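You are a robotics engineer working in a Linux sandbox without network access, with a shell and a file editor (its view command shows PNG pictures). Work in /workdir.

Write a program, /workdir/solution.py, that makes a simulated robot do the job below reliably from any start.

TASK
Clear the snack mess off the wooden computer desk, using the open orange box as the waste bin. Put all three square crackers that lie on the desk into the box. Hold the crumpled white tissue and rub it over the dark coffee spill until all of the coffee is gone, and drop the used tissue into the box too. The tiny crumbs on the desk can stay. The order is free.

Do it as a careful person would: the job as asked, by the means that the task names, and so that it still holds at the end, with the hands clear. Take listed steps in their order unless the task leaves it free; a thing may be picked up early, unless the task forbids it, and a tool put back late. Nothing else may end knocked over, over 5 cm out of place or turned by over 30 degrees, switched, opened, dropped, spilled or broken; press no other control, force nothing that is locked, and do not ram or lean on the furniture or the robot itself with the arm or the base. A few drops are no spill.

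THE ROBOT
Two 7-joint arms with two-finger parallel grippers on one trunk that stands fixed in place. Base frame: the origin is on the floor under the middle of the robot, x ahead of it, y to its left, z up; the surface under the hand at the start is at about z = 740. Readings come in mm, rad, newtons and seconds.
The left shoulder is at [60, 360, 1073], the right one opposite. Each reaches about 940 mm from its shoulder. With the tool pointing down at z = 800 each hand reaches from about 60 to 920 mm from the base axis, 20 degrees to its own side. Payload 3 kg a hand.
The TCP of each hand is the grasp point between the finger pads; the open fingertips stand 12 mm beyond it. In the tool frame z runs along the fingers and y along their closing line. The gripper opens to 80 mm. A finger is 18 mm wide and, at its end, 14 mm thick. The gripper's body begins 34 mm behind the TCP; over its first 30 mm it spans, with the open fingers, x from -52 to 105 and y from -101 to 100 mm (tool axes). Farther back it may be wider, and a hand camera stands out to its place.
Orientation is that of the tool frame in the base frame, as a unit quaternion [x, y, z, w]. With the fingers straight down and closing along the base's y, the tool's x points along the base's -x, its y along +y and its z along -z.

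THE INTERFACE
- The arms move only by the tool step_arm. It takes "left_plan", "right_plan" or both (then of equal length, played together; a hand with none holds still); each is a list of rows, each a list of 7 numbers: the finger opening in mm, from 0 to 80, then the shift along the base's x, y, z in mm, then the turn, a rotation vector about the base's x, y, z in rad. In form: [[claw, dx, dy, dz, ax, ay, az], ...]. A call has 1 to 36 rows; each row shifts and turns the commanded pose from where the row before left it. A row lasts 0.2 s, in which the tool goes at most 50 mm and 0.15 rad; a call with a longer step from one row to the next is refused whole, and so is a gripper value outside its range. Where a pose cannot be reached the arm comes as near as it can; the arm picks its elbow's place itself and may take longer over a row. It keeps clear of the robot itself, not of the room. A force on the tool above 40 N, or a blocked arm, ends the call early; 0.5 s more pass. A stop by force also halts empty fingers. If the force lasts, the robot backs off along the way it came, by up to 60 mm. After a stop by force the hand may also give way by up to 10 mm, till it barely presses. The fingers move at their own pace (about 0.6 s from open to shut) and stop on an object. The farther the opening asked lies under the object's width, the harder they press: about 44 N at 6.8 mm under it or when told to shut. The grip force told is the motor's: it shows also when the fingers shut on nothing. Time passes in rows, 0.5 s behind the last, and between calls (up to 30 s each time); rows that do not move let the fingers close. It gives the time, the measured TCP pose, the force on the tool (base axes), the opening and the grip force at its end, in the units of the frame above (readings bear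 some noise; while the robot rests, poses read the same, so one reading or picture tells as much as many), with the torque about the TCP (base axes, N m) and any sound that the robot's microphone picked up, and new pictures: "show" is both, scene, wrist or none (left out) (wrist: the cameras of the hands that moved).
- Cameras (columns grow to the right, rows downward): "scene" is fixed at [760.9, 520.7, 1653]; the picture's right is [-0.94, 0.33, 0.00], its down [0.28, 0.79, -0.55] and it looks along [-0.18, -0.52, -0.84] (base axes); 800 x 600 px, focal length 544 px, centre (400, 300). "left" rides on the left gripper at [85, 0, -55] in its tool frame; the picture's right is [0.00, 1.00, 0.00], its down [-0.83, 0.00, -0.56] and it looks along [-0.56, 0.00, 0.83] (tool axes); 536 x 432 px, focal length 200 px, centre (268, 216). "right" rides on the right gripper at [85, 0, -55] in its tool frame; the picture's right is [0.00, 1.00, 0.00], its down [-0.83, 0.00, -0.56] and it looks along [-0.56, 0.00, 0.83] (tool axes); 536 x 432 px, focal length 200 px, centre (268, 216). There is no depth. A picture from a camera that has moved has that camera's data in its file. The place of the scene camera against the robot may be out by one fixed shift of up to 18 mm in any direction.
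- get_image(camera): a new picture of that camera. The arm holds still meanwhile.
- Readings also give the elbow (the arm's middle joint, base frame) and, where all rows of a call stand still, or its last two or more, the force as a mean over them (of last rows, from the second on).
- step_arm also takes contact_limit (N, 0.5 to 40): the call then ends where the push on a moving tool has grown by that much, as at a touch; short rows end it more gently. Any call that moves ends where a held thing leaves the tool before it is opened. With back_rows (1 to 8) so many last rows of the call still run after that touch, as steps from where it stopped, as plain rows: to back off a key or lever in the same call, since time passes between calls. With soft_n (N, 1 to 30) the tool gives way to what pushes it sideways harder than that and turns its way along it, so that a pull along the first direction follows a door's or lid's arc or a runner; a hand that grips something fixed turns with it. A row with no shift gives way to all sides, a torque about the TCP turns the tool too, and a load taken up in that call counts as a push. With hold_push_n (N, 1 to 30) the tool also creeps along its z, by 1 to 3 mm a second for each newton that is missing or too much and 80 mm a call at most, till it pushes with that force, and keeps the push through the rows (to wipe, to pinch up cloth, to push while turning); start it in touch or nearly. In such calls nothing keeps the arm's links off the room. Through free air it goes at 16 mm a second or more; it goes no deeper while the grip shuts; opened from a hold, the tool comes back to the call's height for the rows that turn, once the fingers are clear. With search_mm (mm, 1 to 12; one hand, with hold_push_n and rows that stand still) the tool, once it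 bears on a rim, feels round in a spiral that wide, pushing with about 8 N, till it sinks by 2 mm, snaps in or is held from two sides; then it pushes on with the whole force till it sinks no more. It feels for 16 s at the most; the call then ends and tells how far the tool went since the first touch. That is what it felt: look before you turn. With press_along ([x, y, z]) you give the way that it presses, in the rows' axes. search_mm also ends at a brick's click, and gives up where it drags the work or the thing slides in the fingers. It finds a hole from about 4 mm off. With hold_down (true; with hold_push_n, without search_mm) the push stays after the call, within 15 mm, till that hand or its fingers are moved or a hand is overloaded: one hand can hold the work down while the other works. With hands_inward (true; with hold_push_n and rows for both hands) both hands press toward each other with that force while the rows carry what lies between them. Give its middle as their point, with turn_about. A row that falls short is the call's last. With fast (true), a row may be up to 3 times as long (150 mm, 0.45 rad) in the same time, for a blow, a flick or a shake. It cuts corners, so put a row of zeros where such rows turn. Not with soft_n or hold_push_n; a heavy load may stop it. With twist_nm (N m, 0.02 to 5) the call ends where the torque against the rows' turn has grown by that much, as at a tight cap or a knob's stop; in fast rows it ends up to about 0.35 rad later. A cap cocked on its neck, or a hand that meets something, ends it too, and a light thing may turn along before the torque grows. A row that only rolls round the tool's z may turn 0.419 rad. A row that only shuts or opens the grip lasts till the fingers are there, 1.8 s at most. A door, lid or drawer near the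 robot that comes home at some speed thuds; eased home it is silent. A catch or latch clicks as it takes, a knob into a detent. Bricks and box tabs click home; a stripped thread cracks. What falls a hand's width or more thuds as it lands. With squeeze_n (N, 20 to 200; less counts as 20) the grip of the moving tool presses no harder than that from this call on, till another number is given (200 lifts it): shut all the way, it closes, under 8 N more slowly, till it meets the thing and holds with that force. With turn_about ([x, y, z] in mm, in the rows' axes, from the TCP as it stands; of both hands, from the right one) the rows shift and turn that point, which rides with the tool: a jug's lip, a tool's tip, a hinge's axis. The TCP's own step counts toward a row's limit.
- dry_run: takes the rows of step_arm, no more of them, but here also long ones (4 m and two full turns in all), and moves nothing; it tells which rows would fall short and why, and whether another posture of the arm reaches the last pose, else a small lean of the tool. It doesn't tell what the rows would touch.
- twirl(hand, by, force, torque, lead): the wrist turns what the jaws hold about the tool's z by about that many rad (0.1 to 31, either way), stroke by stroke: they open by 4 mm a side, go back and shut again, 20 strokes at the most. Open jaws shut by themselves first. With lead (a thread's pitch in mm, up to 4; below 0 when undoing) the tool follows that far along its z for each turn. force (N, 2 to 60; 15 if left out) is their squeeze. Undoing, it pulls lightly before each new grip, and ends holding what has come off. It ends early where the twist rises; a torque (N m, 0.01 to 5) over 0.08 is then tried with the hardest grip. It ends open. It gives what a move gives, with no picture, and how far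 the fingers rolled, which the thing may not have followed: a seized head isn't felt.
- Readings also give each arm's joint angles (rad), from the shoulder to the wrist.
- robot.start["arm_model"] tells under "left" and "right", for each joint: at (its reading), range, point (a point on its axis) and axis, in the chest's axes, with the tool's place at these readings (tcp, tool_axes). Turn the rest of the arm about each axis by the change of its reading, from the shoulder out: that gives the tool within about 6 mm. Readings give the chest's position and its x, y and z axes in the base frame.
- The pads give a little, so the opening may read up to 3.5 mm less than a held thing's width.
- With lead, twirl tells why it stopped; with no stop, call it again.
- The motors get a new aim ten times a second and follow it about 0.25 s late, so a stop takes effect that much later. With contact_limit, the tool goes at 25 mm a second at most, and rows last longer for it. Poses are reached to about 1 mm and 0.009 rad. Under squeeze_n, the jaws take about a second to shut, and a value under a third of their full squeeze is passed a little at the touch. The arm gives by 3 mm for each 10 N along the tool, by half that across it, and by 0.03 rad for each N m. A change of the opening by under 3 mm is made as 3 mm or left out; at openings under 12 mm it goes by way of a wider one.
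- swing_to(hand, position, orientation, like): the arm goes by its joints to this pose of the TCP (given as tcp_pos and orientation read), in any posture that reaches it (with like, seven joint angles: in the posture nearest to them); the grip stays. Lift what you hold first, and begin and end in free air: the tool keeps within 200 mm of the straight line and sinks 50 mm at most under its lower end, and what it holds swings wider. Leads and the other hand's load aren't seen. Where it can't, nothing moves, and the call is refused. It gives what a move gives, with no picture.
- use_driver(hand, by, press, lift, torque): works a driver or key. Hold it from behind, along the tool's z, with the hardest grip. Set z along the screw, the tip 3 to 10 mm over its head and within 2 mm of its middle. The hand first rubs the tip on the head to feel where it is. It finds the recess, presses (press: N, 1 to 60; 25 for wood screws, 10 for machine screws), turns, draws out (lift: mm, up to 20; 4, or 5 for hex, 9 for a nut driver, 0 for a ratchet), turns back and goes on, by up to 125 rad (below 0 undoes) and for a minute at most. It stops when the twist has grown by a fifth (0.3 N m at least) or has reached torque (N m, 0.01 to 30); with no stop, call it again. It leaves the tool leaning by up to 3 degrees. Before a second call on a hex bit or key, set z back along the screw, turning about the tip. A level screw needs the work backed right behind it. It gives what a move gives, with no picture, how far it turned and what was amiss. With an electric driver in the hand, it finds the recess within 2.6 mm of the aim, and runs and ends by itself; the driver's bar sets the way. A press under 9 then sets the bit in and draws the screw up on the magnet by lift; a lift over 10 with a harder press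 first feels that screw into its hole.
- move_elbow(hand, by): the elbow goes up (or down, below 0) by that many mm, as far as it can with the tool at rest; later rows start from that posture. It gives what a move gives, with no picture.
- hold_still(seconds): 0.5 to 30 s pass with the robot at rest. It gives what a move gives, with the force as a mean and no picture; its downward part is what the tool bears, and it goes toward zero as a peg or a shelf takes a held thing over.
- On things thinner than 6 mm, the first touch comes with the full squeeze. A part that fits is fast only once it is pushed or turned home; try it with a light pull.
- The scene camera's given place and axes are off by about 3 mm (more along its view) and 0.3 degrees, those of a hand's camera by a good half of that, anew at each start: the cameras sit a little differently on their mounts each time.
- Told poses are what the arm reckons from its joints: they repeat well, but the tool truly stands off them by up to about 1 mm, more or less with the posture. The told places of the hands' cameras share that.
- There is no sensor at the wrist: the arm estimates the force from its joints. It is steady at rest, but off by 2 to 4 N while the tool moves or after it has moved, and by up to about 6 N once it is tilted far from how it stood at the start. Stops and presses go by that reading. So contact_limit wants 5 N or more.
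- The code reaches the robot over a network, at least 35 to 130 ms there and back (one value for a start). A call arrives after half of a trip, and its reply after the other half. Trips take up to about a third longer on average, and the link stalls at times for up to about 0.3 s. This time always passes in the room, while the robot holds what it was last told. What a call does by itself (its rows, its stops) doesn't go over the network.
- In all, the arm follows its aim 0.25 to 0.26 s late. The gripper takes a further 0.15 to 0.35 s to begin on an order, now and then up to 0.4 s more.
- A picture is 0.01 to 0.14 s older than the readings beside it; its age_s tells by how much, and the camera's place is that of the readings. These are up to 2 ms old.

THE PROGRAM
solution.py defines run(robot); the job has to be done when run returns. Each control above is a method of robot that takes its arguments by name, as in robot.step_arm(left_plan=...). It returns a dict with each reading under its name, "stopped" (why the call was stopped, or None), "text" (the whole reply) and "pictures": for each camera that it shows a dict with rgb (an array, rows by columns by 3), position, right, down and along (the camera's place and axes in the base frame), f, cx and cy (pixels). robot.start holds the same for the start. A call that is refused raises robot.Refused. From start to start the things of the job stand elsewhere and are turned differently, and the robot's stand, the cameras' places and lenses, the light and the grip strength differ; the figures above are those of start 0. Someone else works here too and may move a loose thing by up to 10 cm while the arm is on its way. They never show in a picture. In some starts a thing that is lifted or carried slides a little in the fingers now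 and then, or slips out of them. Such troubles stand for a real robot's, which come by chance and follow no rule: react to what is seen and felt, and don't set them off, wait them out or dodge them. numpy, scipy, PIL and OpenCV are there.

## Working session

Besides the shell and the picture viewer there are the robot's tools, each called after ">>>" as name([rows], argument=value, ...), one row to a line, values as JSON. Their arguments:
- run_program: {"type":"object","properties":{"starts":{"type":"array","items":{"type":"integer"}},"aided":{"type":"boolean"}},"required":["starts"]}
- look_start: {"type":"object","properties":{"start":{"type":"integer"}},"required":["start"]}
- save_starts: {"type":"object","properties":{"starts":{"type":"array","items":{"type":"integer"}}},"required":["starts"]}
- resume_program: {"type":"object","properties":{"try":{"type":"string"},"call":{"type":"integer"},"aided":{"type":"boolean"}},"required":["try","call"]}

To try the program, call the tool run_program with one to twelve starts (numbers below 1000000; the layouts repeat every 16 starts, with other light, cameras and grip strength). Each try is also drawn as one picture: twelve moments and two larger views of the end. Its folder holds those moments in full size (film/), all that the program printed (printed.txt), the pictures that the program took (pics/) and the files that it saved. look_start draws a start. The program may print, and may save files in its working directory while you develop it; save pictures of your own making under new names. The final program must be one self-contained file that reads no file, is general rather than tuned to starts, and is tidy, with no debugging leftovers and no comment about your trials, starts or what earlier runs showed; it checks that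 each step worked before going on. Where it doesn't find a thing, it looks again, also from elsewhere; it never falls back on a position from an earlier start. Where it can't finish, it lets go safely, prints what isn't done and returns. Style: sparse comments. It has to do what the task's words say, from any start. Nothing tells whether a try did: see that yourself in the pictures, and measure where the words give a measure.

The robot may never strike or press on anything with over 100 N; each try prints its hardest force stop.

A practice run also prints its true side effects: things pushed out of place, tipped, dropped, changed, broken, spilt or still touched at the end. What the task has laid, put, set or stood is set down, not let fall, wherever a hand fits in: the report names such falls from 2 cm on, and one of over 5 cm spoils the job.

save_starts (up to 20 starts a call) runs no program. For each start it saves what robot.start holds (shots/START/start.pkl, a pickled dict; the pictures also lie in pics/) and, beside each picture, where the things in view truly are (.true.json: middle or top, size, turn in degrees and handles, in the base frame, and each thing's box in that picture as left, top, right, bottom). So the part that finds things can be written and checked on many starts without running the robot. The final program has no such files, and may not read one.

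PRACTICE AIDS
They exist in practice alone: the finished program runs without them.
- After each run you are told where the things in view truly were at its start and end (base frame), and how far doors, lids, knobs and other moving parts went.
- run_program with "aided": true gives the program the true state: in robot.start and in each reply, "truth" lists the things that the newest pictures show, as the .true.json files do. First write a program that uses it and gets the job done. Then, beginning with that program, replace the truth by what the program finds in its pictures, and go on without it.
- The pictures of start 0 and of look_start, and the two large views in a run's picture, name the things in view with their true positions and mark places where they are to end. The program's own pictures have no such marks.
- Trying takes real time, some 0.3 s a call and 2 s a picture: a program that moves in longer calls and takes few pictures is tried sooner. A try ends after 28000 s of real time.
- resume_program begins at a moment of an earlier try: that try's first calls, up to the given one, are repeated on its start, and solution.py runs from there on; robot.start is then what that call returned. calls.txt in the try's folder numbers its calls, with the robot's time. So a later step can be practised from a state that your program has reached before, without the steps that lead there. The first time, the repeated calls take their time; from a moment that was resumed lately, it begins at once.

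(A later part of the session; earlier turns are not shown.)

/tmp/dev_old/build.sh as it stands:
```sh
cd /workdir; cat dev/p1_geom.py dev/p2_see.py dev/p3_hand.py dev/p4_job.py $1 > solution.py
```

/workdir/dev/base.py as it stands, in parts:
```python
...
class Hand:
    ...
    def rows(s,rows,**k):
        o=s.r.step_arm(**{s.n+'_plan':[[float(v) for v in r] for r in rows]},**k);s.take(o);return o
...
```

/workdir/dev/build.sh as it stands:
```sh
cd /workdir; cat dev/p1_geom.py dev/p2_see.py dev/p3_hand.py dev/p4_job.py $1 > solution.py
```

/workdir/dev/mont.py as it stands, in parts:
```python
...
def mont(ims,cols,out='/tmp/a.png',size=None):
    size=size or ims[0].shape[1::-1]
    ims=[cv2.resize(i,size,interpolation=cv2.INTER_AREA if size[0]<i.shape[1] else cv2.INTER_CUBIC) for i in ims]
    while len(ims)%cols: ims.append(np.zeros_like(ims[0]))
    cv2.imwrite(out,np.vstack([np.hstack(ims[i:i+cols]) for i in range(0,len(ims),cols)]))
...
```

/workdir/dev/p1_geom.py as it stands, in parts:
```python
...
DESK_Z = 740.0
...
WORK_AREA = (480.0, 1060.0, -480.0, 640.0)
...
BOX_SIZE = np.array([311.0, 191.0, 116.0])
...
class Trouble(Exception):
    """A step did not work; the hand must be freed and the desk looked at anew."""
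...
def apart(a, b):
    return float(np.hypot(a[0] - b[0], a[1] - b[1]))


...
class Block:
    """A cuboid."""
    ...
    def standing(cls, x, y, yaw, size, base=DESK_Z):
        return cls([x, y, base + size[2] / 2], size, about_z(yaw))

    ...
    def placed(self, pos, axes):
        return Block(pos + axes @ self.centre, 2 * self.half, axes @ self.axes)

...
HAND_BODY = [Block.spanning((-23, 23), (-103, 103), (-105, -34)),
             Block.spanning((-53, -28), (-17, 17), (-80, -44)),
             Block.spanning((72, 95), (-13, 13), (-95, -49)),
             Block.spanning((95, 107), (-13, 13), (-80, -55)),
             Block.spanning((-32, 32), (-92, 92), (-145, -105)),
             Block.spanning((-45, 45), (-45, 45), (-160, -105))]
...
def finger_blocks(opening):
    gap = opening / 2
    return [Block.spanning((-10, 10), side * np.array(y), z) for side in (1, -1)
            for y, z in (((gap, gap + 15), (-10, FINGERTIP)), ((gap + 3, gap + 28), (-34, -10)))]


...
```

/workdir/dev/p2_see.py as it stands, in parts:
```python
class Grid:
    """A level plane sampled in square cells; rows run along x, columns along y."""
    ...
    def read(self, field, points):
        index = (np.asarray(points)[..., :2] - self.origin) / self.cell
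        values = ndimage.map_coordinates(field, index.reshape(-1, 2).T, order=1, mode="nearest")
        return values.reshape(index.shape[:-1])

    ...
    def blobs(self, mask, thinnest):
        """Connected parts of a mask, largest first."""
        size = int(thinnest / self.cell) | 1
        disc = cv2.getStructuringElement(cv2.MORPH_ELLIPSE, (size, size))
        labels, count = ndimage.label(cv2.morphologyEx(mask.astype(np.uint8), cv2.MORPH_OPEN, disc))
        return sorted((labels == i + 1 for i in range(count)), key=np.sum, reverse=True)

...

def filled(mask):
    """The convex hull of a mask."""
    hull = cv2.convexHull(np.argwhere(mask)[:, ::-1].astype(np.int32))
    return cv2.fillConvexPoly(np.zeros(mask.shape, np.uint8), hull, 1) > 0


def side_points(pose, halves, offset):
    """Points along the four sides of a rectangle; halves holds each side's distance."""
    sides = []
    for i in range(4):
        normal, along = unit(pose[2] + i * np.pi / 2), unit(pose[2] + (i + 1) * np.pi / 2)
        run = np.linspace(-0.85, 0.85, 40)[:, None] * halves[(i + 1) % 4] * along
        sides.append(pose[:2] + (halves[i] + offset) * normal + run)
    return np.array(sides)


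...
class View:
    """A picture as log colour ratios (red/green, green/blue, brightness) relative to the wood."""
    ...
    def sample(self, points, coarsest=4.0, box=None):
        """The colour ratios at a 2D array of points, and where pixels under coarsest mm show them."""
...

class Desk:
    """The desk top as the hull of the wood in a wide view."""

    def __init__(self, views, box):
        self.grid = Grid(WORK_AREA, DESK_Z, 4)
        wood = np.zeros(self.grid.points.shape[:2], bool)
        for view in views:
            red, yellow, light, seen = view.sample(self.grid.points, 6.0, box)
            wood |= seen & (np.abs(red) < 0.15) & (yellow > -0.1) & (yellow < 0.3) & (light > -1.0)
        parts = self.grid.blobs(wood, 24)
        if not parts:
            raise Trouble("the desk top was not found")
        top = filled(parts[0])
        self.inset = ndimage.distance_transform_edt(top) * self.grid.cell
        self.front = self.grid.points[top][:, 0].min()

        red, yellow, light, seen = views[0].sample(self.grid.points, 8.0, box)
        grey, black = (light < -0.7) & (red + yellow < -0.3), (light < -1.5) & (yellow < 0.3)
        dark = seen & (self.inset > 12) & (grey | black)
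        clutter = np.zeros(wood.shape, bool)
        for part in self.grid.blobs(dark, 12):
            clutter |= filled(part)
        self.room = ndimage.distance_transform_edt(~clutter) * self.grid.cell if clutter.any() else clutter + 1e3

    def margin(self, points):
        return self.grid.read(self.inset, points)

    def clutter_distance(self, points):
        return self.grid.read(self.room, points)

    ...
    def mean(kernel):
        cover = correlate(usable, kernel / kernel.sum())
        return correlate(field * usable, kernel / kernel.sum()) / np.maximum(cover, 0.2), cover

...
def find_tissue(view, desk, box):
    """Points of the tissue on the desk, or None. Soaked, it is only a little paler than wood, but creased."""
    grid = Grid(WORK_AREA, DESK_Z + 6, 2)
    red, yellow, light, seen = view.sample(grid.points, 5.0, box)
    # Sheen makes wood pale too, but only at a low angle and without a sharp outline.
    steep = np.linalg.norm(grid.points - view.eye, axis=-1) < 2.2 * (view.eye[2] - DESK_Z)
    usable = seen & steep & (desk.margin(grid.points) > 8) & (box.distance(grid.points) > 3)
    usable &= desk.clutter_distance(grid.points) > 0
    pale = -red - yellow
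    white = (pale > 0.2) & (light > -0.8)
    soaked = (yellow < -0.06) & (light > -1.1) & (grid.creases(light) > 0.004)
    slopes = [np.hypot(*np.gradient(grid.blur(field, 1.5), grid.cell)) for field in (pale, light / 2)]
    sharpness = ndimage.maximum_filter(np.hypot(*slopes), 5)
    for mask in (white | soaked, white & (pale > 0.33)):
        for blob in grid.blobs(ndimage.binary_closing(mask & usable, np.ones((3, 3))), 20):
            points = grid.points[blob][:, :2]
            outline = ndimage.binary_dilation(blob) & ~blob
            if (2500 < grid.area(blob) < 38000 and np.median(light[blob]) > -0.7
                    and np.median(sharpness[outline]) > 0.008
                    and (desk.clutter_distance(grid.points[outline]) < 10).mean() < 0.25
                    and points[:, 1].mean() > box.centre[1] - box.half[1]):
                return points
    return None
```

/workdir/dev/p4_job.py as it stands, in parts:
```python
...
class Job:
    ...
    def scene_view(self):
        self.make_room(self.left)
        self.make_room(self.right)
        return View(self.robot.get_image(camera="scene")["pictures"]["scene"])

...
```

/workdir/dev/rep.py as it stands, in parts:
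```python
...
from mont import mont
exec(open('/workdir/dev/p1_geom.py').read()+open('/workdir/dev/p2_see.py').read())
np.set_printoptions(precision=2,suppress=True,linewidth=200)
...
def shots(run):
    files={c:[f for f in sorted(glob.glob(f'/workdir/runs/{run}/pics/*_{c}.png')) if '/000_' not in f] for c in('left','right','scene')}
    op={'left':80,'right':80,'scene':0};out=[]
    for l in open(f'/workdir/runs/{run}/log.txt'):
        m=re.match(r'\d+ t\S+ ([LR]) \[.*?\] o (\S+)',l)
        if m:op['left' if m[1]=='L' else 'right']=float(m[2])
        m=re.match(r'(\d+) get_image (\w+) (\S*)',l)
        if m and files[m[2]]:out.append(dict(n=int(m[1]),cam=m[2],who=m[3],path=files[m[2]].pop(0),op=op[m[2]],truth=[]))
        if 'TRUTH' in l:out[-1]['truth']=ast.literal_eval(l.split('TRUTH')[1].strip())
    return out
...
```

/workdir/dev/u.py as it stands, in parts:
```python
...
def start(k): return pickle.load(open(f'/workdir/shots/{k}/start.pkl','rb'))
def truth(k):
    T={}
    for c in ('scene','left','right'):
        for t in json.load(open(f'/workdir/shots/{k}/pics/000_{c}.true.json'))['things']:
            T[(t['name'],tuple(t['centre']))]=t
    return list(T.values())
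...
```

View /tmp/a.png

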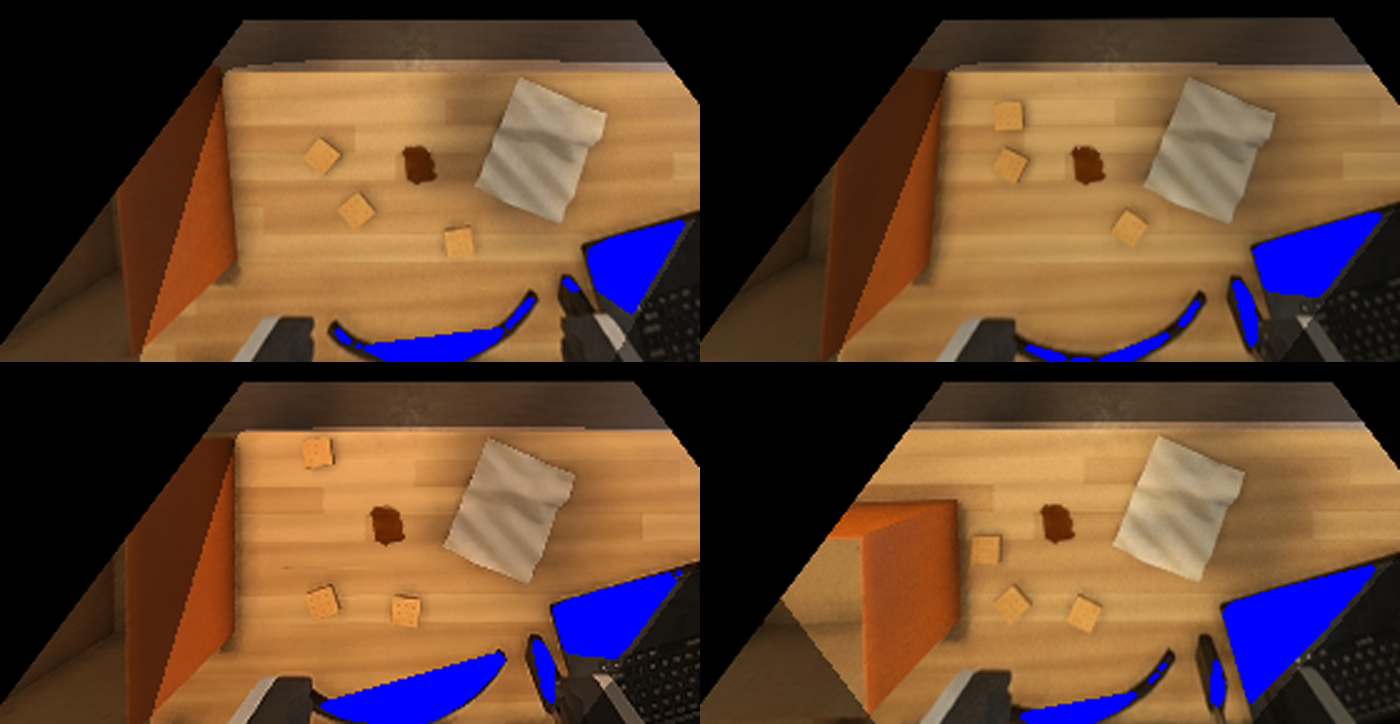

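```bash
cd /workdir; python3 - <<'EOF'
s=open('dev/p2_see.py').read()
s=s.replace("np.median(sharpness[outline]) > 0.008","np.median(sharpness[outline]) > 0.018")
a=s.index('class Desk:');b=s.index('    def margin(self')
s=s[:a]+'''class Desk:
    """The desk top as the hull of the wood in wide views, and the dark things that stand on it."""

    def __init__(self, views, box):
        self.grid = Grid(WORK_AREA, DESK_Z, 4)
        wood, dark = np.zeros((2, *self.grid.points.shape[:2]), bool)
        for view in views:
            red, yellow, light, seen = view.sample(self.grid.points, 6.0, box)
            wood |= seen & (np.abs(red) < 0.15) & (yellow > -0.1) & (yellow < 0.3) & (light > -1.0)
            dark |= seen & (((light < -0.7) & (red + yellow < -0.3)) | ((light < -1.5) & (yellow < 0.3)))
        parts = self.grid.blobs(wood, 24)
        if not parts:
            raise Trouble("the desk top was not found")
        hull = cv2.convexHull(np.argwhere(parts[0])[:, ::-1].astype(np.int32))
        top = cv2.fillConvexPoly(np.zeros(wood.shape, np.uint8), hull, 1) > 0
        self.inset = ndimage.distance_transform_edt(top) * self.grid.cell
        self.front = self.grid.points[top][:, 0].min()
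        dark &= (self.inset > 8) & (self.grid.points[..., 0] > self.front + 40)
        dark = ndimage.binary_opening(dark, np.ones((2, 2)))
        self.room = ndimage.distance_transform_edt(~dark) * self.grid.cell if dark.any() else dark + 1e3

'''+s[b:]
a=s.index('def filled(');b=s.index('def side_points(')
s=s[:a]+s[b:]
open('dev/p2_see.py','w').write(s)
EOF
sh dev/build.sh dev/p9_log.py
cat > /tmp/t.py <<'EOF'
exec(open('/workdir/dev/rep.py').read())
def own(s,h):
    p=np.array(s[h+'_tcp_pos']);A=Rotation.from_quat(s[h+'_orientation']).as_matrix()
    return [b.placed(p,A) for b in HAND_BODY[:1]+finger_blocks(s[h+'_opening'])]
ims=[]
for k in range(48):
    s=start(k);T=truth(k);b=[t for t in T if 'box' in t['name']][0];tb=Block.standing(*b['centre'][:2],np.radians(b['yaw']),BOX_SIZE)
    V=[View(s['pictures'][c],own(s,c)) for c in('left','right')];desk=Desk(V,tb)
    im=top(s['pictures']['left'],740,*WORK_AREA,4)[:,:,::-1].copy();im[desk.room==0]=(255,0,0);im[desk.inset==0]//=2;ims.append(im)
    f=find_tissue(V[0],desk,tb);ti=[t for t in T if 'tissue' in t['name']][0]['centre']
    if f is None or apart(f.mean(0),ti)>15: print(k,'tissue',None if f is None else apart(f.mean(0),ti))
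mont(ims,6,size=(260,135))
EOF
python3 /tmp/t.py
```

```text
(no output)
```

View /tmp/a.png

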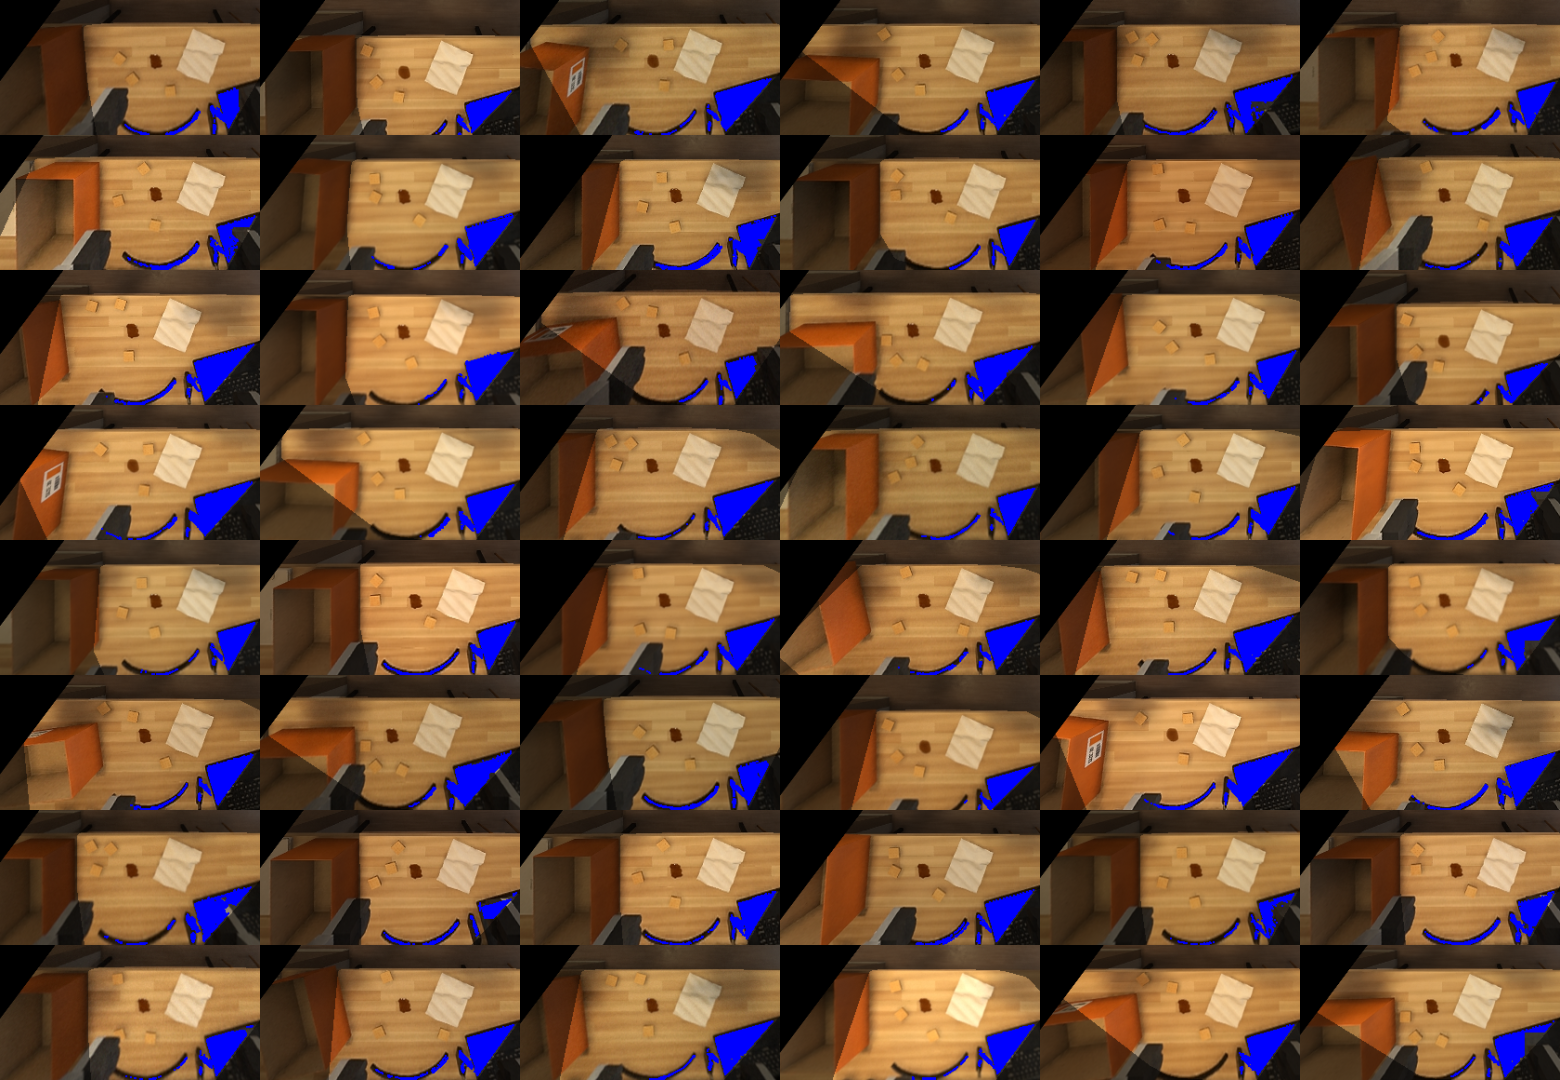

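>>> run_program(starts=[1,2,3,10,15,45], aided=true)

```text
start 1: the program ran to its end; ended at 388 s after 191 calls; force stops 0; side effects: none; picture: runs/013_start1/film.png
truly, at the start (base frame, mm): cracker middle [690.0, -15.0, 744.0], turned -113.0 degrees; shoe box middle [782.0, -165.0, 798.0], turned 1.0 degrees; cracker middle [825.0, 25.0, 744.0], turned -47.0 degrees; cracker middle [888.0, 119.0, 744.0], turned 80.0 degrees; crumpled tissue middle [766.0, 332.0, 745.0], its own corners [[649.0, 301.0, 742.0], [825.0, 228.0, 741.0], [885.0, 364.0, 740.0], [706.0, 436.0, 747.0]], 98% lying open
truly, at the end (base frame, mm): cracker middle [748.0, -186.0, 748.0], turned 90.0 degrees; shoe box middle [782.0, -165.0, 798.0], turned 1.0 degrees; cracker middle [819.0, -190.0, 748.0], turned 1.0 degrees; crumpled tissue middle [749.0, -143.0, 765.0], its own corners [[752.0, -233.0, 789.0], [809.0, -153.0, 749.0], [748.0, -74.0, 798.0], [693.0, -125.0, 766.0]], 33% lying open; white laptop lid middle [795.0, -490.0, 754.0], turned to -0.0 degrees (shut 0.0, open 110.0); white laptop middle [800.0, -490.0, 745.0], turned 180.0 degrees
truly, parts that move: white laptop lid turns from 0 (shut) to 110 (open) degrees: -0 at the start, -0 to -0 on the way, -0 at the end; monitor power key slides from 0 (shut) to 2 (open) mm: -0 at the start, -0 to -0 on the way, -0 at the end; black laptop power key slides from 0 (shut) to 2 (open) mm: -0 at the start, -0 to -0 on the way, -0 at the end; black laptop lid turns from 0 (shut) to 110 (open) degrees: 94 at the start, 94 to 94 on the way, 94 at the end
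Trying again: the cracker is not where it was.
real 1243

start 2: the program ran to its end; ended at 338 s after 170 calls; force stops 0; side effects: none; picture: runs/013_start2/film.png
truly, at the start (base frame, mm): cracker middle [664.0, -44.0, 744.0], turned 141.0 degrees; shoe box middle [818.0, -298.0, 798.0], turned 173.0 degrees; cracker middle [837.0, 140.0, 744.0], turned -7.0 degrees; cracker middle [664.0, 159.0, 744.0], turned -175.0 degrees; crumpled tissue middle [716.0, 282.0, 745.0], its own corners [[599.0, 251.0, 742.0], [775.0, 178.0, 741.0], [835.0, 314.0, 740.0], [656.0, 386.0, 747.0]], 98% lying open
truly, at the end (base frame, mm): shoe box middle [818.0, -298.0, 798.0], turned 173.0 degrees; cracker middle [786.0, -269.0, 757.0], turned 83.0 degrees; crumpled tissue middle [761.0, -316.0, 763.0], its own corners [[686.0, -265.0, 750.0], [738.0, -357.0, 753.0], [835.0, -310.0, 760.0], [806.0, -303.0, 818.0]], 32% lying open; white laptop lid middle [745.0, -540.0, 754.0], turned to -0.0 degrees (shut 0.0, open 110.0); white laptop middle [750.0, -540.0, 745.0], turned 180.0 degrees
truly, parts that move: white laptop lid turns from 0 (shut) to 110 (open) degrees: -0 at the start, -0 to -0 on the way, -0 at the end; monitor power key slides from 0 (shut) to 2 (open) mm: -0 at the start, -0 to -0 on the way, -0 at the end; black laptop lid turns from 0 (shut) to 110 (open) degrees: 94 at the start, 94 to 94 on the way, 94 at the end; black laptop power key slides from 0 (shut) to 2 (open) mm: -0 at the start, -0 to -0 on the way, -0 at the end
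Trying again: the tissue is not where it was.
Trying again: the tissue is not where it was.
real 1169

start 3: the program ran to its end; ended at 361 s after 169 calls; force stops 0; side effects: none; picture: runs/013_start3/film.png
truly, at the start (base frame, mm): cracker middle [623.0, -31.0, 744.0], turned -56.0 degrees; shoe box middle [814.0, -212.0, 798.0], turned 87.0 degrees; cracker middle [793.0, 28.0, 744.0], turned 131.0 degrees; cracker middle [858.0, 122.0, 744.0], turned -86.0 degrees; crumpled tissue middle [716.0, 332.0, 745.0], its own corners [[599.0, 301.0, 742.0], [775.0, 228.0, 741.0], [835.0, 364.0, 740.0], [656.0, 436.0, 747.0]], 98% lying open
truly, at the end (base frame, mm): shoe box middle [814.0, -212.0, 798.0], turned 87.0 degrees; cracker middle [789.0, -174.0, 748.0], turned -3.0 degrees; crumpled tissue middle [788.0, -246.0, 770.0], its own corners [[801.0, -324.0, 761.0], [859.0, -223.0, 773.0], [741.0, -206.0, 760.0], [768.0, -213.0, 811.0]], 35% lying open; white laptop lid middle [745.0, -490.0, 754.0], turned to -0.0 degrees (shut 0.0, open 110.0); white laptop middle [750.0, -490.0, 745.0], turned 180.0 degrees
truly, parts that move: white laptop lid turns from 0 (shut) to 110 (open) degrees: -0 at the start, -0 to -0 on the way, -0 at the end; monitor power key slides from 0 (shut) to 2 (open) mm: -0 at the start, -0 to -0 on the way, -0 at the end; black laptop power key slides from 0 (shut) to 2 (open) mm: -0 at the start, -0 to -0 on the way, -0 at the end; black laptop lid turns from 0 (shut) to 110 (open) degrees: 94 at the start, 94 to 94 on the way, 94 at the end
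real 1251

start 10: the program ran to its end; ended at 361 s after 176 calls; force stops 0; side effects: none; picture: runs/013_start10/film.png
truly, at the start (base frame, mm): cracker middle [860.0, 38.0, 744.0], turned 109.0 degrees; shoe box middle [755.0, -200.0, 798.0], turned 0.0 degrees; cracker middle [622.0, 31.0, 744.0], turned -171.0 degrees; cracker middle [874.0, 169.0, 744.0], turned -98.0 degrees; crumpled tissue middle [716.0, 332.0, 745.0], its own corners [[599.0, 301.0, 742.0], [775.0, 228.0, 741.0], [835.0, 364.0, 740.0], [656.0, 436.0, 747.0]], 98% lying open
truly, at the end (base frame, mm): cracker middle [791.0, -174.0, 748.0], turned 180.0 degrees; shoe box middle [755.0, -200.0, 798.0], turned 0.0 degrees; cracker middle [719.0, -227.0, 748.0], turned 180.0 degrees; crumpled tissue middle [703.0, -184.0, 761.0], its own corners [[669.0, -276.0, 750.0], [758.0, -194.0, 747.0], [727.0, -110.0, 746.0], [685.0, -152.0, 797.0]], 36% lying open; white laptop lid middle [745.0, -490.0, 754.0], turned to -0.0 degrees (shut 0.0, open 110.0); white laptop middle [750.0, -490.0, 745.0], turned 180.0 degrees
truly, parts that move: monitor power key slides from 0 (shut) to 2 (open) mm: -0 at the start, -0 to -0 on the way, -0 at the end; white laptop lid turns from 0 (shut) to 110 (open) degrees: -0 at the start, -0 to -0 on the way, -0 at the end; black laptop power key slides from 0 (shut) to 2 (open) mm: -0 at the start, -0 to -0 on the way, -0 at the end; black laptop lid turns from 0 (shut) to 110 (open) degrees: 94 at the start, 94 to 94 on the way, 94 at the end
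Trying again: a cracker is out of reach.
real 1238

start 15: the program ran to its end; ended at 490 s after 250 calls; force stops 1, the hardest at 40 N; side effects: cracker broken; picture: runs/013_start15/film.png
truly, at the start (base frame, mm): cracker middle [865.0, 20.0, 744.0], turned 41.0 degrees; shoe box middle [801.0, -223.0, 798.0], turned 92.0 degrees; cracker middle [778.0, -21.0, 744.0], turned 179.0 degrees; cracker middle [880.0, 134.0, 744.0], turned 63.0 degrees; crumpled tissue middle [716.0, 282.0, 745.0], its own corners [[599.0, 251.0, 742.0], [775.0, 178.0, 741.0], [835.0, 314.0, 740.0], [656.0, 386.0, 747.0]], 98% lying open
truly, at the end (base frame, mm): cracker middle [7050.0, 5700.0, -59996.0], turned 48.0 degrees; shoe box middle [801.0, -223.0, 798.0], turned 92.0 degrees; cracker middle [829.0, -258.0, 748.0], turned -178.0 degrees; cracker middle [951.0, 82.0, 744.0], turned 69.0 degrees; crumpled tissue middle [830.0, -291.0, 761.0], its own corners [[803.0, -235.0, 765.0], [802.0, -327.0, 744.0], [851.0, -304.0, 752.0], [891.0, -242.0, 766.0]], 30% lying open; white laptop lid middle [745.0, -540.0, 754.0], turned to -0.0 degrees (shut 0.0, open 110.0); white laptop middle [750.0, -540.0, 745.0], turned 180.0 degrees
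truly, parts that move: white laptop lid turns from 0 (shut) to 110 (open) degrees: -0 at the start, -0 to -0 on the way, -0 at the end; monitor power key slides from 0 (shut) to 2 (open) mm: -0 at the start, -0 to -0 on the way, -0 at the end; black laptop lid turns from 0 (shut) to 110 (open) degrees: 94 at the start, 94 to 94 on the way, 94 at the end; black laptop power key slides from 0 (shut) to 2 (open) mm: -0 at the start, -0 to -0 on the way, -0 at the end
Trying again: the cracker is not where it was.
Trying again: the right hand lost what it held.
Trying again: a cracker is out of reach.
Trying again: the right hand closed on nothing.
Trying again: the right hand closed on nothing.
Trying again: the cracker is not where it was.
Trying again: a cracker is out of reach.
Trying again: a cracker is out of reach.
Trying again: a cracker is out of reach.
Trying again: a cracker is out of reach.
Trying again: a cracker is out of reach.
Trying again: a cracker is out of reach.
Trying again: a cracker is out of reach.
Not done: not all three crackers were seen in the box.
real 1614

start 45: the program ran to its end; ended at 389 s after 196 calls; force stops 0; side effects: none; picture: runs/013_start45/film.png
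truly, at the start (base frame, mm): cracker middle [656.0, 13.0, 744.0], turned 15.0 degrees; shoe box middle [755.0, -200.0, 798.0], turned 0.0 degrees; cracker middle [777.0, 39.0, 744.0], turned 41.0 degrees; cracker middle [867.0, 175.0, 744.0], turned -65.0 degrees; crumpled tissue middle [716.0, 332.0, 745.0], its own corners [[599.0, 301.0, 742.0], [775.0, 228.0, 741.0], [835.0, 364.0, 740.0], [656.0, 436.0, 747.0]], 98% lying open
truly, at the end (base frame, mm): cracker middle [720.0, -173.0, 748.0], turned 0.0 degrees; shoe box middle [755.0, -200.0, 798.0], turned 0.0 degrees; cracker middle [792.0, -181.0, 748.0], turned 91.0 degrees; crumpled tissue middle [725.0, -192.0, 761.0], its own corners [[677.0, -144.0, 769.0], [760.0, -259.0, 745.0], [746.0, -146.0, 753.0], [720.0, -154.0, 780.0]], 32% lying open; white laptop lid middle [745.0, -490.0, 754.0], turned to -0.0 degrees (shut 0.0, open 110.0); white laptop middle [750.0, -490.0, 745.0], turned 180.0 degrees
truly, parts that move: white laptop lid turns from 0 (shut) to 110 (open) degrees: -0 at the start, -0 to -0 on the way, -0 at the end; monitor power key slides from 0 (shut) to 2 (open) mm: -0 at the start, -0 to -0 on the way, -0 at the end; black laptop lid turns from 0 (shut) to 110 (open) degrees: 94 at the start, 94 to 94 on the way, 94 at the end; black laptop power key slides from 0 (shut) to 2 (open) mm: -0 at the start, -0 to -0 on the way, -0 at the end
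Trying again: the box was not found.
Trying again: the tissue has moved.
Trying again: the tissue has moved.
real 1353
```

```bash
cd /workdir; ls runs
```

```text
002_start0
003_start0
004_start0
007_start0
007_start10
007_start15
007_start7
008_start10
009_start10
010_start10
011_start10
012_start10
013_start1
013_start10
013_start15
013_start2
013_start3
013_start45
```

```bash
cd /workdir; cat > dev/lg.sh <<'EOF'
# usage: lg.sh run from to [width]   (call numbers)
python3 - "$@" <<'PY'
import sys,re
run,a,b=sys.argv[1],int(sys.argv[2]),int(sys.argv[3]);w=int(sys.argv[4]) if len(sys.argv)>4 else 150
n=0;last=None
for l in open(f'/workdir/runs/{run}/log.txt'):
    m=re.match(r'(\d+) ',l)
    if m:n=int(m[1])
    if not a<=n<=b or 'get_image' in l:continue
    l=re.sub(r' q \[[^]]*\]','',l.rstrip());l=re.sub(r'\.0([],)])',r'\1',l).replace(', ',',').replace("'",'')
    l=re.sub(r'stopped in row (\d+) \(\w+ hand\): ',r'r\1 ',l);l=re.sub(r'the force on the tool changed by as much.*?(heard|$)',r'touch \1',l)
    l=re.sub(r'<(clear_cr|carry_cr|bin_tis|wipe)\S*','',l);l=re.sub(r'^    ',' ',l)
    if 'TRUTH' in l:
        l=re.sub(r'\(shoe,\[([^]]*),798\]',r'(box,[\1]',l)
        if l==last:continue
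        last=l
    print(l[:w])
PY
EOF
sh dev/lg.sh 013_start15 5 62 | grep -v find_box
```

```text
5 t9.4 L [670.2,219.5,1019.8] o 80.1 0.0 f [0.4,0.1,1.1] move<travel<wide_views<survey
 TRUTH [(crac,[865,20,744],41),(box,[801,-223],92),(crac,[778,-21,744],179),(crac,[880,134,744],63),(crum,[716,282,745],None)]
 find_coffee (array([710., 66.]),array([766.,114.]))
 find_tissue (array([711.5,285.4]),29808)
 find_crackers [(862.1,19.7,42),(775.4,-21,-2),(877.5,133.3,62)]
7 t12.8 L [871.3,136.4,896.7] o 66.0 0.0 f [0.3,-0.9,1.1] move<travel<pick_cracker
 find_crackers [(876.5,136.7,63),(775.8,-16.2,-1),(861.8,24.1,41)]
9 t15.1 L [876.8,136.9,804.7] o 66.0 0.0 f [0.4,-0.9,0.8] move<pick_cracker
 TRUTH [(crac,[865,20,744],41),(box,[801,-223],92),(crac,[778,-21,744],179),(crac,[920,105,744],66),(crum,[716,282,745],None)]
 find_crackers [(910.3,112.3,66),(860.9,26.2,42)]
   PRINT Trying again: the cracker is not where it was.
11 t17.3 L [876.5,137.5,895.1] o 66.0 0.0 f [0.4,-1.1,0.3] move<rise<get_clear<free_hands
12 t20.9 L [776.8,-14.4,896.2] o 66.0 0.1 f [1.9,-0.2,0.4] move<travel<pick_cracker
 TRUTH [(crac,[865,20,744],41),(box,[801,-223],92),(crac,[778,-21,744],179),(crac,[951,82,744],69),(crum,[716,282,745],None)]
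 find_crackers [(864.9,24.6,41),(778.8,-16,-1)]
14 t23.1 L [778.1,-16.6,805.4] o 66.0 0.1 f [0.8,1,1.3] move<pick_cracker
 find_crackers [(863.4,25.3,41),(778.4,-14.6,0)]
16 t25.0 L [778.5,-14.9,770.2] o 66.0 0.0 f [2.5,-0.4,1.9] move<pick_cracker
 find_crackers [(778.4,-14.4,-1)]
18 t29.2 L [778.9,-14.1,754.9] o 66.0 0.0 f [2.3,-0.2,1.3] feel<pick_cracker STOP r12 touch 
19 t30.1 L [777.3,-15.4,755.9] o 66.0 0.1 f [2.5,-0.8,0.6] move<pick_cracker
20 t32.3 L [777.4,-15.4,755.9] o 43.6 10.6 f [2.8,-1,0.5] take<pick_cracker
21 t33.4 L [777.4,-15.2,769.2] o 43.6 9.9 f [2.5,-1.1,0.9] move
22 t35.0 L [650.4,49.2,770.4] o 43.6 11.0 f [2.6,-0.6,1.7] move
23 t37.9 L [652.2,50.6,756.4] o 43.6 10.8 f [1.9,-0.5,1.7] feel
24 t39.3 L [652.1,50.7,756.3] o 65.6 0.1 f [1.9,-0.6,1.8] release
25 t40.8 L [651.6,51.1,895.9] o 65.6 0.0 f [1.6,-0.9,0.1] move<rise
 TRUTH [(crac,[865,20,744],41),(box,[801,-223],92),(crac,[652,46,744],179),(crac,[951,82,744],69),(crum,[716,282,745],None)]
 find_crackers [(652.3,50,0),(864.4,23.4,44)]
27 t45.6 L [519.6,399.7,1020.1] o 65.6 0.1 f [-0.2,0,-0.3] move<travel<make_room
28 t49.2 R [652,49.5,894.6] o 66.0 0.1 f [-0.7,-0.7,0.1] move<travel<pick_cracker
 find_crackers [(652.5,45.4,-1),(868.7,19.1,43),(955,82.6,69)]
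30 t52.0 R [653.2,46.2,804.9] o 66.0 0.1 f [-0.6,-0.6,1.3] move<pick_cracker
 find_crackers [(652.7,45.6,0),(869.2,20.1,44)]
32 t53.8 R [652,46.2,770.8] o 66.0 0.0 f [-0.3,0.1,0.8] move<pick_cracker
 find_crackers [(652.6,45.7,0)]
34 t57.8 R [653,45.5,752.4] o 66.0 0.0 f [0.9,-0.8,0.8] feel<pick_cracker STOP r12 touch 
35 t58.6 R [653,45.2,753.5] o 66.0 0.0 f [0.4,-0.5,-0.1] move<pick_cracker
36 t60.7 R [652.4,45.3,753.3] o 43.6 11.1 f [0.5,0.1,-0.1] take<pick_cracker
37 t62.3 R [652.6,45.1,895.6] o 43.6 11.0 f [0.3,0.2,0.5] move<rise<travel<look_at_box<lower_into_box
38 t64.6 R [801.5,-222.6,991.2] o 43.6 10.6 f [-1,0,1] move<travel<look_at_box<lower_into_box
 TRUTH [(crac,[865,20,744],41),(box,[801,-223],92),(crac,[801,-223,982],-178),(crac,[951,82,744],69),(crum,[716,282,745],None)]
 find_binned []
40 t66.2 R [829.5,-257.7,990.7] o 43.6 11.6 f [-0.2,0.8,-0.1] move<lower_into_box
41 t67.5 R [831.5,-258.5,896.6] o 43.6 11.1 f [0.3,0.2,-0.2] move<lower_into_box
42 t75.6 R [829.5,-257.5,757.1] o 43.6 11.0 f [-1.9,0.6,1.5] feel<lower_into_box STOP r14 touch 
43 t76.9 R [829.5,-257.5,757.1] o 55.7 0.0 f [-1.8,0.6,1.1] release
44 t78.3 R [829.4,-258.3,895.7] o 55.7 0.0 f [-1.2,-0.6,-0.4] move<rise
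45 t82.1 R [521.2,-398.2,1020.6] o 55.7 0.0 f [0.3,0.3,2.8] move<travel<make_room
46 t85.3 L [861.6,26.8,896.1] o 65.6 0.0 f [0.7,-1,-0.2] move<travel<pick_cracker
 TRUTH [(crac,[865,20,744],41),(box,[801,-223],92),(crac,[829,-258,748],-178),(crac,[951,82,744],69),(crum,[716,282,745],None)]
 find_crackers [(862.7,23.5,41),(943.7,74.5,68)]
48 t87.4 L [854.7,32.5,805.6] o 65.6 0.1 f [2,-0.7,0.4] move<pick_cracker
 find_crackers [(860.9,24.9,41),(940.8,74.9,71)]
50 t89.4 L [854.2,33.2,769.3] o 65.6 0.0 f [1.3,-2.2,0.3] move<pick_cracker
 find_crackers []
52 t93.5 L [854.1,33.8,755.1] o 65.6 0.1 f [1.6,-1.8,1.2] feel<pick_cracker STOP r12 touch 
53 t94.3 L [853,32.7,755.8] o 65.6 0.0 f [1.4,-1.4,0.9] move<pick_cracker
54 t96.5 L [852.8,32.3,756.2] o 43.8 8.1 f [1,-2.2,0.6] take<pick_cracker
55 t97.5 L [852.7,33,769.9] o 43.8 7.8 f [2.3,-1.5,0.5] move
56 t99.5 L [651.3,49.9,769.4] o 43.8 8.3 f [1.9,-0.9,0.9] move
57 t102.2 L [651.4,49.9,756.6] o 43.8 8.1 f [1,-0.7,1.1] feel
58 t103.6 L [651.3,49.9,756.5] o 65.8 0.1 f [1.1,-0.7,1.3] release
59 t105.1 L [650.9,49.4,895] o 65.8 0.0 f [1.4,-1.5,0.3] move<rise
 TRUTH [(crac,[666,36,744],48),(box,[801,-223],92),(crac,[829,-258,748],-178),(crac,[951,82,744],69),(crum,[716,282,745],None)]
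 find_crackers [(662.9,39,48),(947.6,84,72)]
61 t108.8 L [520.6,400.7,1020.8] o 65.8 0.2 f [0.3,-0.3,0.8] move<travel<make_room
62 t112.5 R [662.4,36.3,895.2] o 65.6 0.0 f [-0.4,-0.1,-0.1] move<travel<pick_cracker
```

```bash
cd /workdir; sh dev/lg.sh 013_start15 63 84 190 | grep -v find_box; for k in 1 2 3 10 45; do echo == $k; grep -B3 PRINT runs/013_start$k/log.txt | sed -E 's/ q \[[^]]*\]//; s/\.0([],)])/\1/g; s/, /,/g' | cut -c1-200; done
```

```text
 TRUTH [(crac,[666,36,744],48),(box,[801,-223],92),(crac,[829,-258,748],-178),(crac,[951,82,744],69),(crum,[716,282,745],None)]
 find_crackers [(666.4,36.1,48),(953.6,81.8,70)]
64 t115.6 R [665.4,37.2,805.3] o 65.6 0.0 f [-0.2,-1.5,-0.3] move<pick_cracker
 find_crackers [(666.3,36.2,48)]
66 t117.3 R [666.3,37,769.7] o 65.6 0.0 f [0.2,0.1,1] move<pick_cracker
 find_crackers [(666.5,36.2,48)]
68 t121.1 R [667.2,36.5,752.4] o 65.6 0.2 f [-0.6,0.8,5.5] feel<pick_cracker
69 t122.0 R [667.1,36.4,752.4] o 65.3 0.0 f [1.5,0.9,5] move<pick_cracker
70 t123.8 R [665.7,35.9,752.5] o 43.8 6.8 f [-0.5,-1,1.8] take<pick_cracker STOP r2 the force on the tool passed its limit at 40 N (the readings are from after the stop); the commanded pose 
71 t124.9 R [665.9,36,810.5] o 41.8 0.1 f [-0.3,1.4,-1] move<rise<travel<look_at_box<lower_into_box STOP r3 the held thing left the tool; the commanded pose is now the measured one heard: cr
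72 t126.2 R [665.8,36,810.5] o 41.8 0.0 f [-0.6,1,-0.6] move<rise<travel<look_at_box<lower_into_box
   PRINT Trying again: the right hand lost what it held.
73 t127.6 R [665.9,36,810.5] o 65.8 0.2 f [-0.7,0.9,-0.6] release<get_clear<free_hands
74 t128.8 R [665.8,35.8,895.6] o 65.8 0.0 f [-0.7,-0.2,-0.4] move<rise<get_clear<free_hands
   PRINT Trying again: a cracker is out of reach.
75 t131.2 R [801.5,-222.6,991.3] o 65.8 0.1 f [0.1,0.5,0] move<travel<look_at_box
 TRUTH [(crac,[7050,5700,-59996],48),(box,[801,-223],92),(crac,[829,-258,748],-178),(crac,[951,82,744],69),(crum,[716,282,745],None)]
 find_binned [[830,-258]]
77 t134.7 R [521.2,-399.9,1019.7] o 65.8 0.1 f [0.4,0,1.6] move<travel<make_room<wide_views
78 t136.5 L [669.2,219.2,1019.8] o 65.8 0.1 f [0.6,-0.4,0.1] move<travel<wide_views
 find_crackers [(663.9,38,48),(951,87.4,73)]
80 t139.3 L [519.8,401.1,1020.8] o 65.8 0.1 f [0.4,-0.4,1.6] move<travel<make_room
81 t142.9 R [663.5,36,897.8] o 65.8 0.0 f [-0.8,0.7,-0.1] move<travel<pick_cracker
 find_crackers [(666.7,37.2,47),(954.5,82.1,69)]
83 t145.9 R [666.1,38.5,803.9] o 65.8 0.1 f [0.7,-0.4,1.5] move<pick_cracker
 find_crackers [(666,38.6,47)]
== 1
9 get_image left view<sight<pick_cracker<carry_cracker<clear_crackers
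    TRUTH [('crac',[690,-15,744],-113),('shoe',[782,-165,798],1),('crac',[809,74,744],-48),('crac',[888,119,744],80),('crum',[766,332,745],None)]
    find_crackers [(813.3,65.1,42),(890.6,116.9,80)]
   PRINT Trying again: the cracker is not where it was.
--
    find_box (783.8,-163.7,1)
    crumpled_area 2030
191 t388.0 R [520.3,-399.8,1018.5] o 80.0 0.0 f [1,0.7,1.4] move<travel<finish 
   PRINT real 1243
== 2
139 get_image right view<pinch_tissue<bin_tissue
    TRUTH [('crac',[779,-320,748],82),('shoe',[818,-298,798],173),('crac',[786,-269,757],83),('crac',[786,-271,748],-97),('crum',[696,44,752],None)]
    find_tissue None
   PRINT Trying again: the tissue is not where it was.
--
147 get_image right view<pinch_tissue<bin_tissue
    TRUTH [('crac',[779,-320,748],82),('shoe',[818,-298,798],173),('crac',[786,-269,757],83),('crac',[786,-271,748],-97),('crum',[696,44,752],None)]
    find_tissue None
   PRINT Trying again: the tissue is not where it was.
--
    find_box (817.9,-297.3,173)
    crumpled_area 6548
170 t337.9 R [520.2,-401.1,1020] o 79.6 0.0 f [-0.8,-1.6,-1.3] move<travel<finish 
   PRINT real 1169
== 3
    find_box (814.4,-212.7,87)
    crumpled_area 7286
169 t360.7 R [519.1,-400.5,1020.5] o 80.0 0.0 f [-0.2,-0.6,0.5] move<travel<finish 
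   PRINT real 1251
== 10
89 t166.3 R [791.5,-172.1,759.8] o 43.5 10.3 f [-1.4,0.5,3.7] feel<lower_into_box<carry_cracker<clear_crackers 
90 t168.1 R [791.4,-172.1,759.9] o 55.2 0.1 f [-0.4,0.6,-0.4] release<carry_cracker<clear_crackers 
91 t169.4 R [790.8,-172.7,892.9] o 55.2 0.0 f [-0.2,0.6,-0.1] move<rise<carry_cracker<clear_crackers 
   PRINT Trying again: a cracker is out of reach.
--
    find_box (754.8,-199.3,0)
    crumpled_area 6959
176 t361.4 R [519.8,-400,1018.5] o 80.0 0.0 f [-0.6,1.2,-0.9] move<travel<finish 
   PRINT real 1238
== 45
150 get_image right view<look_at_box<lower_into_box<bin_tissue
    TRUTH [('crac',[720,-173,748],0),('shoe',[755,-200,798],0),('crac',[792,-181,748],91),('crac',[719,-227,748],180),('crum',[758,-227,1017],None)]
    find_box None
   PRINT Trying again: the box was not found.
--
163 get_image right view<pinch_tissue<bin_tissue
    TRUTH [('crac',[720,-173,748],0),('shoe',[755,-200,798],0),('crac',[792,-181,748],91),('crac',[719,-227,748],180),('crum',[711,53,749],None)]
    find_tissue (array([681.2, 86.6]),17264)
   PRINT Trying again: the tissue has moved.
--
174 get_image right view<pinch_tissue<bin_tissue
    TRUTH [('crac',[720,-173,748],0),('shoe',[755,-200,798],0),('crac',[792,-181,748],91),('crac',[719,-227,748],180),('crum',[711,53,749],None)]
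    find_tissue (array([733.2,107.6]),8140)
   PRINT Trying again: the tissue has moved.
--
    find_box (755.5,-200.5,0)
    crumpled_area 6055
196 t389.3 R [520.8,-399.7,1019.5] o 80.0 0.0 f [-0.8,1.3,0.9] move<travel<finish 
   PRINT real 1353
```

```bash
cd /workdir; cp solution.py /tmp/sol_013.py; cat > dev/e4.py <<'EOF'
def run(robot):
    h=Hand(robot,'right')
    print(robot.start['text'][-700:].replace('\n',' | ')[:100], robot.start['right_orientation'],robot.start['right_joint angles'],robot.start['right_torque'])
    def show(o):
        print(o['clock'],h.pos,h.open,o['right_grip_force'],h.f,(o['stopped'] or '')[:40],[l for l in o['text'].split('\n') if 'heard' in l],[(c['centre'],c['yaw'],c.get('tilt'),c.get('foot_top_z')) for c in o['truth'] if 'crack' in c['name'] and abs(c['centre'][1]-36)<30 or c['centre'][0]>3000])
    show(h.rows([[41.5,0,0,0,0,0,0]],show='wrist'))
    for dz in (3,3,6,10,10,10,10,10,10,20):
        show(h.rows([[41.5,0,0,dz,0,0,0]],show='wrist'))
EOF
cat dev/base.py dev/e4.py > solution.py; grep -E "^(68|69|70|71) " runs/013_start15/log.txt | cut -c1-330
```

```text
68 t121.1 R [667.2, 36.5, 752.4] o 65.6 0.2 f [-0.6, 0.8, 5.5] q [0.48, 1.0, 0.13, 1.37, -0.16, 0.78, 1.4] feel<pick_cracker<carry_cracker<clear_crackers 
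69 t122.0 R [667.1, 36.4, 752.4] o 65.3 0.0 f [1.5, 0.9, 5.0] q [0.48, 1.0, 0.13, 1.37, -0.17, 0.78, 1.4] move<pick_cracker<carry_cracker<clear_crackers 
70 t123.8 R [665.7, 35.9, 752.5] o 43.8 6.8 f [-0.5, -1.0, 1.8] q [0.48, 1.0, 0.13, 1.38, -0.16, 0.78, 1.4] take<pick_cracker<carry_cracker<clear_crackers STOP stopped in row 2 (right hand): the force on the tool passed its limit at 40 N (the readings are from after the stop); the commanded pose is now the me
71 t124.9 R [665.9, 36.0, 810.5] o 41.8 0.1 f [-0.3, 1.4, -1.0] q [0.47, 0.88, 0.14, 1.43, -0.15, 0.85, 1.4] move<rise<travel<look_at_box<lower_into_box<carry_cracker<clear_cracke STOP stopped in row 3 (right hand): the held thing left the tool; the commanded pose is now the measured one heard: crash
```

>>> resume_program(try="013_start15", call=70, aided=true)

```text
start 15: the program ran to its end; ended at 133 s after 11 calls; force stops 1, the hardest at 40 N; side effects: cracker broken; picture: runs/014_start15/film.png
truly, at the start (base frame, mm): cracker middle [865.0, 20.0, 744.0], turned 41.0 degrees; shoe box middle [801.0, -223.0, 798.0], turned 92.0 degrees; cracker middle [778.0, -21.0, 744.0], turned 179.0 degrees; cracker middle [880.0, 134.0, 744.0], turned 63.0 degrees; crumpled tissue middle [716.0, 282.0, 745.0], its own corners [[599.0, 251.0, 742.0], [775.0, 178.0, 741.0], [835.0, 314.0, 740.0], [656.0, 386.0, 747.0]], 98% lying open
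truly, at the end (base frame, mm): cracker middle [7050.0, 5700.0, -59996.0], turned 48.0 degrees; shoe box middle [801.0, -223.0, 798.0], turned 92.0 degrees; cracker middle [829.0, -258.0, 748.0], turned -178.0 degrees; cracker middle [951.0, 82.0, 744.0], turned 69.0 degrees; crumpled tissue middle [716.0, 282.0, 745.0], its own corners [[599.0, 251.0, 742.0], [775.0, 178.0, 741.0], [835.0, 314.0, 740.0], [656.0, 386.0, 747.0]], 98% lying open; black vape middle [934.0, 322.0, 784.0], turned -10.0 degrees; monitor middle [1059.0, 138.0, 943.0], turned -88.0 degrees
truly, parts that move: white laptop lid turns from 0 (shut) to 110 (open) degrees: -0 at the start, -0 to -0 on the way, -0 at the end
tcp_pos: [665.6, 36.0, 752.4] | right_orientation: [0.363, 0.932, 0.0, 0.001] | right_contact_force: [0.363, 0.932, 0.0, 0.001] [0.475, 0.995, 0.134, 1.382, -0.162, 0.775, 1.405] [0.13, -0.19, 0.14]
124.6 [666.3  36.  752.4] 41.8 0.0 [-0.9 -0.6  0.4] stopped in row 1 (right hand): the held  ['heard: crash'] [([7050.0, 5700.0, -59996.0], 48.0, 0, [-60000.0, -59991.0])]
125.5 [666.6  35.8 755.7] 41.8 0.1 [-0.9 -0.5 -0.8]  [] [([7050.0, 5700.0, -59996.0], 48.0, 0, [-60000.0, -59991.0])]
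126.3 [666.3  35.6 758.6] 41.8 0.1 [ 0.8 -1.7 -1.1]  [] [([7050.0, 5700.0, -59996.0], 48.0, 0, [-60000.0, -59991.0])]
127.2 [666.1  35.5 764.5] 41.8 0.0 [-1.4 -0.1 -0.9]  [] [([7050.0, 5700.0, -59996.0], 48.0, 0, [-60000.0, -59991.0])]
128.0 [665.7  35.2 774. ] 41.8 0.1 [-1.8 -0.2 -1.5]  [] [([7050.0, 5700.0, -59996.0], 48.0, 0, [-60000.0, -59991.0])]
128.9 [665.8  35.7 784.1] 41.8 0.0 [-0.4 -0.3 -1. ]  [] [([7050.0, 5700.0, -59996.0], 48.0, 0, [-60000.0, -59991.0])]
129.8 [665.9  35.2 794.1] 41.8 0.0 [ 0.5  0.4 -0.4]  [] [([7050.0, 5700.0, -59996.0], 48.0, 0, [-60000.0, -59991.0])]
130.6 [665.9  35.5 804. ] 41.8 0.0 [1.3 0.2 0.2]  [] [([7050.0, 5700.0, -59996.0], 48.0, 0, [-60000.0, -59991.0])]
131.5 [665.8  35.5 814.1] 41.8 0.0 [-0.3  0.8 -0.8]  [] [([7050.0, 5700.0, -59996.0], 48.0, 0, [-60000.0, -59991.0])]
132.3 [665.9  35.3 824. ] 41.8 0.1 [-0.9  0.3 -0.6]  [] [([7050.0, 5700.0, -59996.0], 48.0, 0, [-60000.0, -59991.0])]
133.2 [666.4  35.8 843.9] 41.8 0.0 [ 0.3 -0.4  0.7]  [] [([7050.0, 5700.0, -59996.0], 48.0, 0, [-60000.0, -59991.0])]
```

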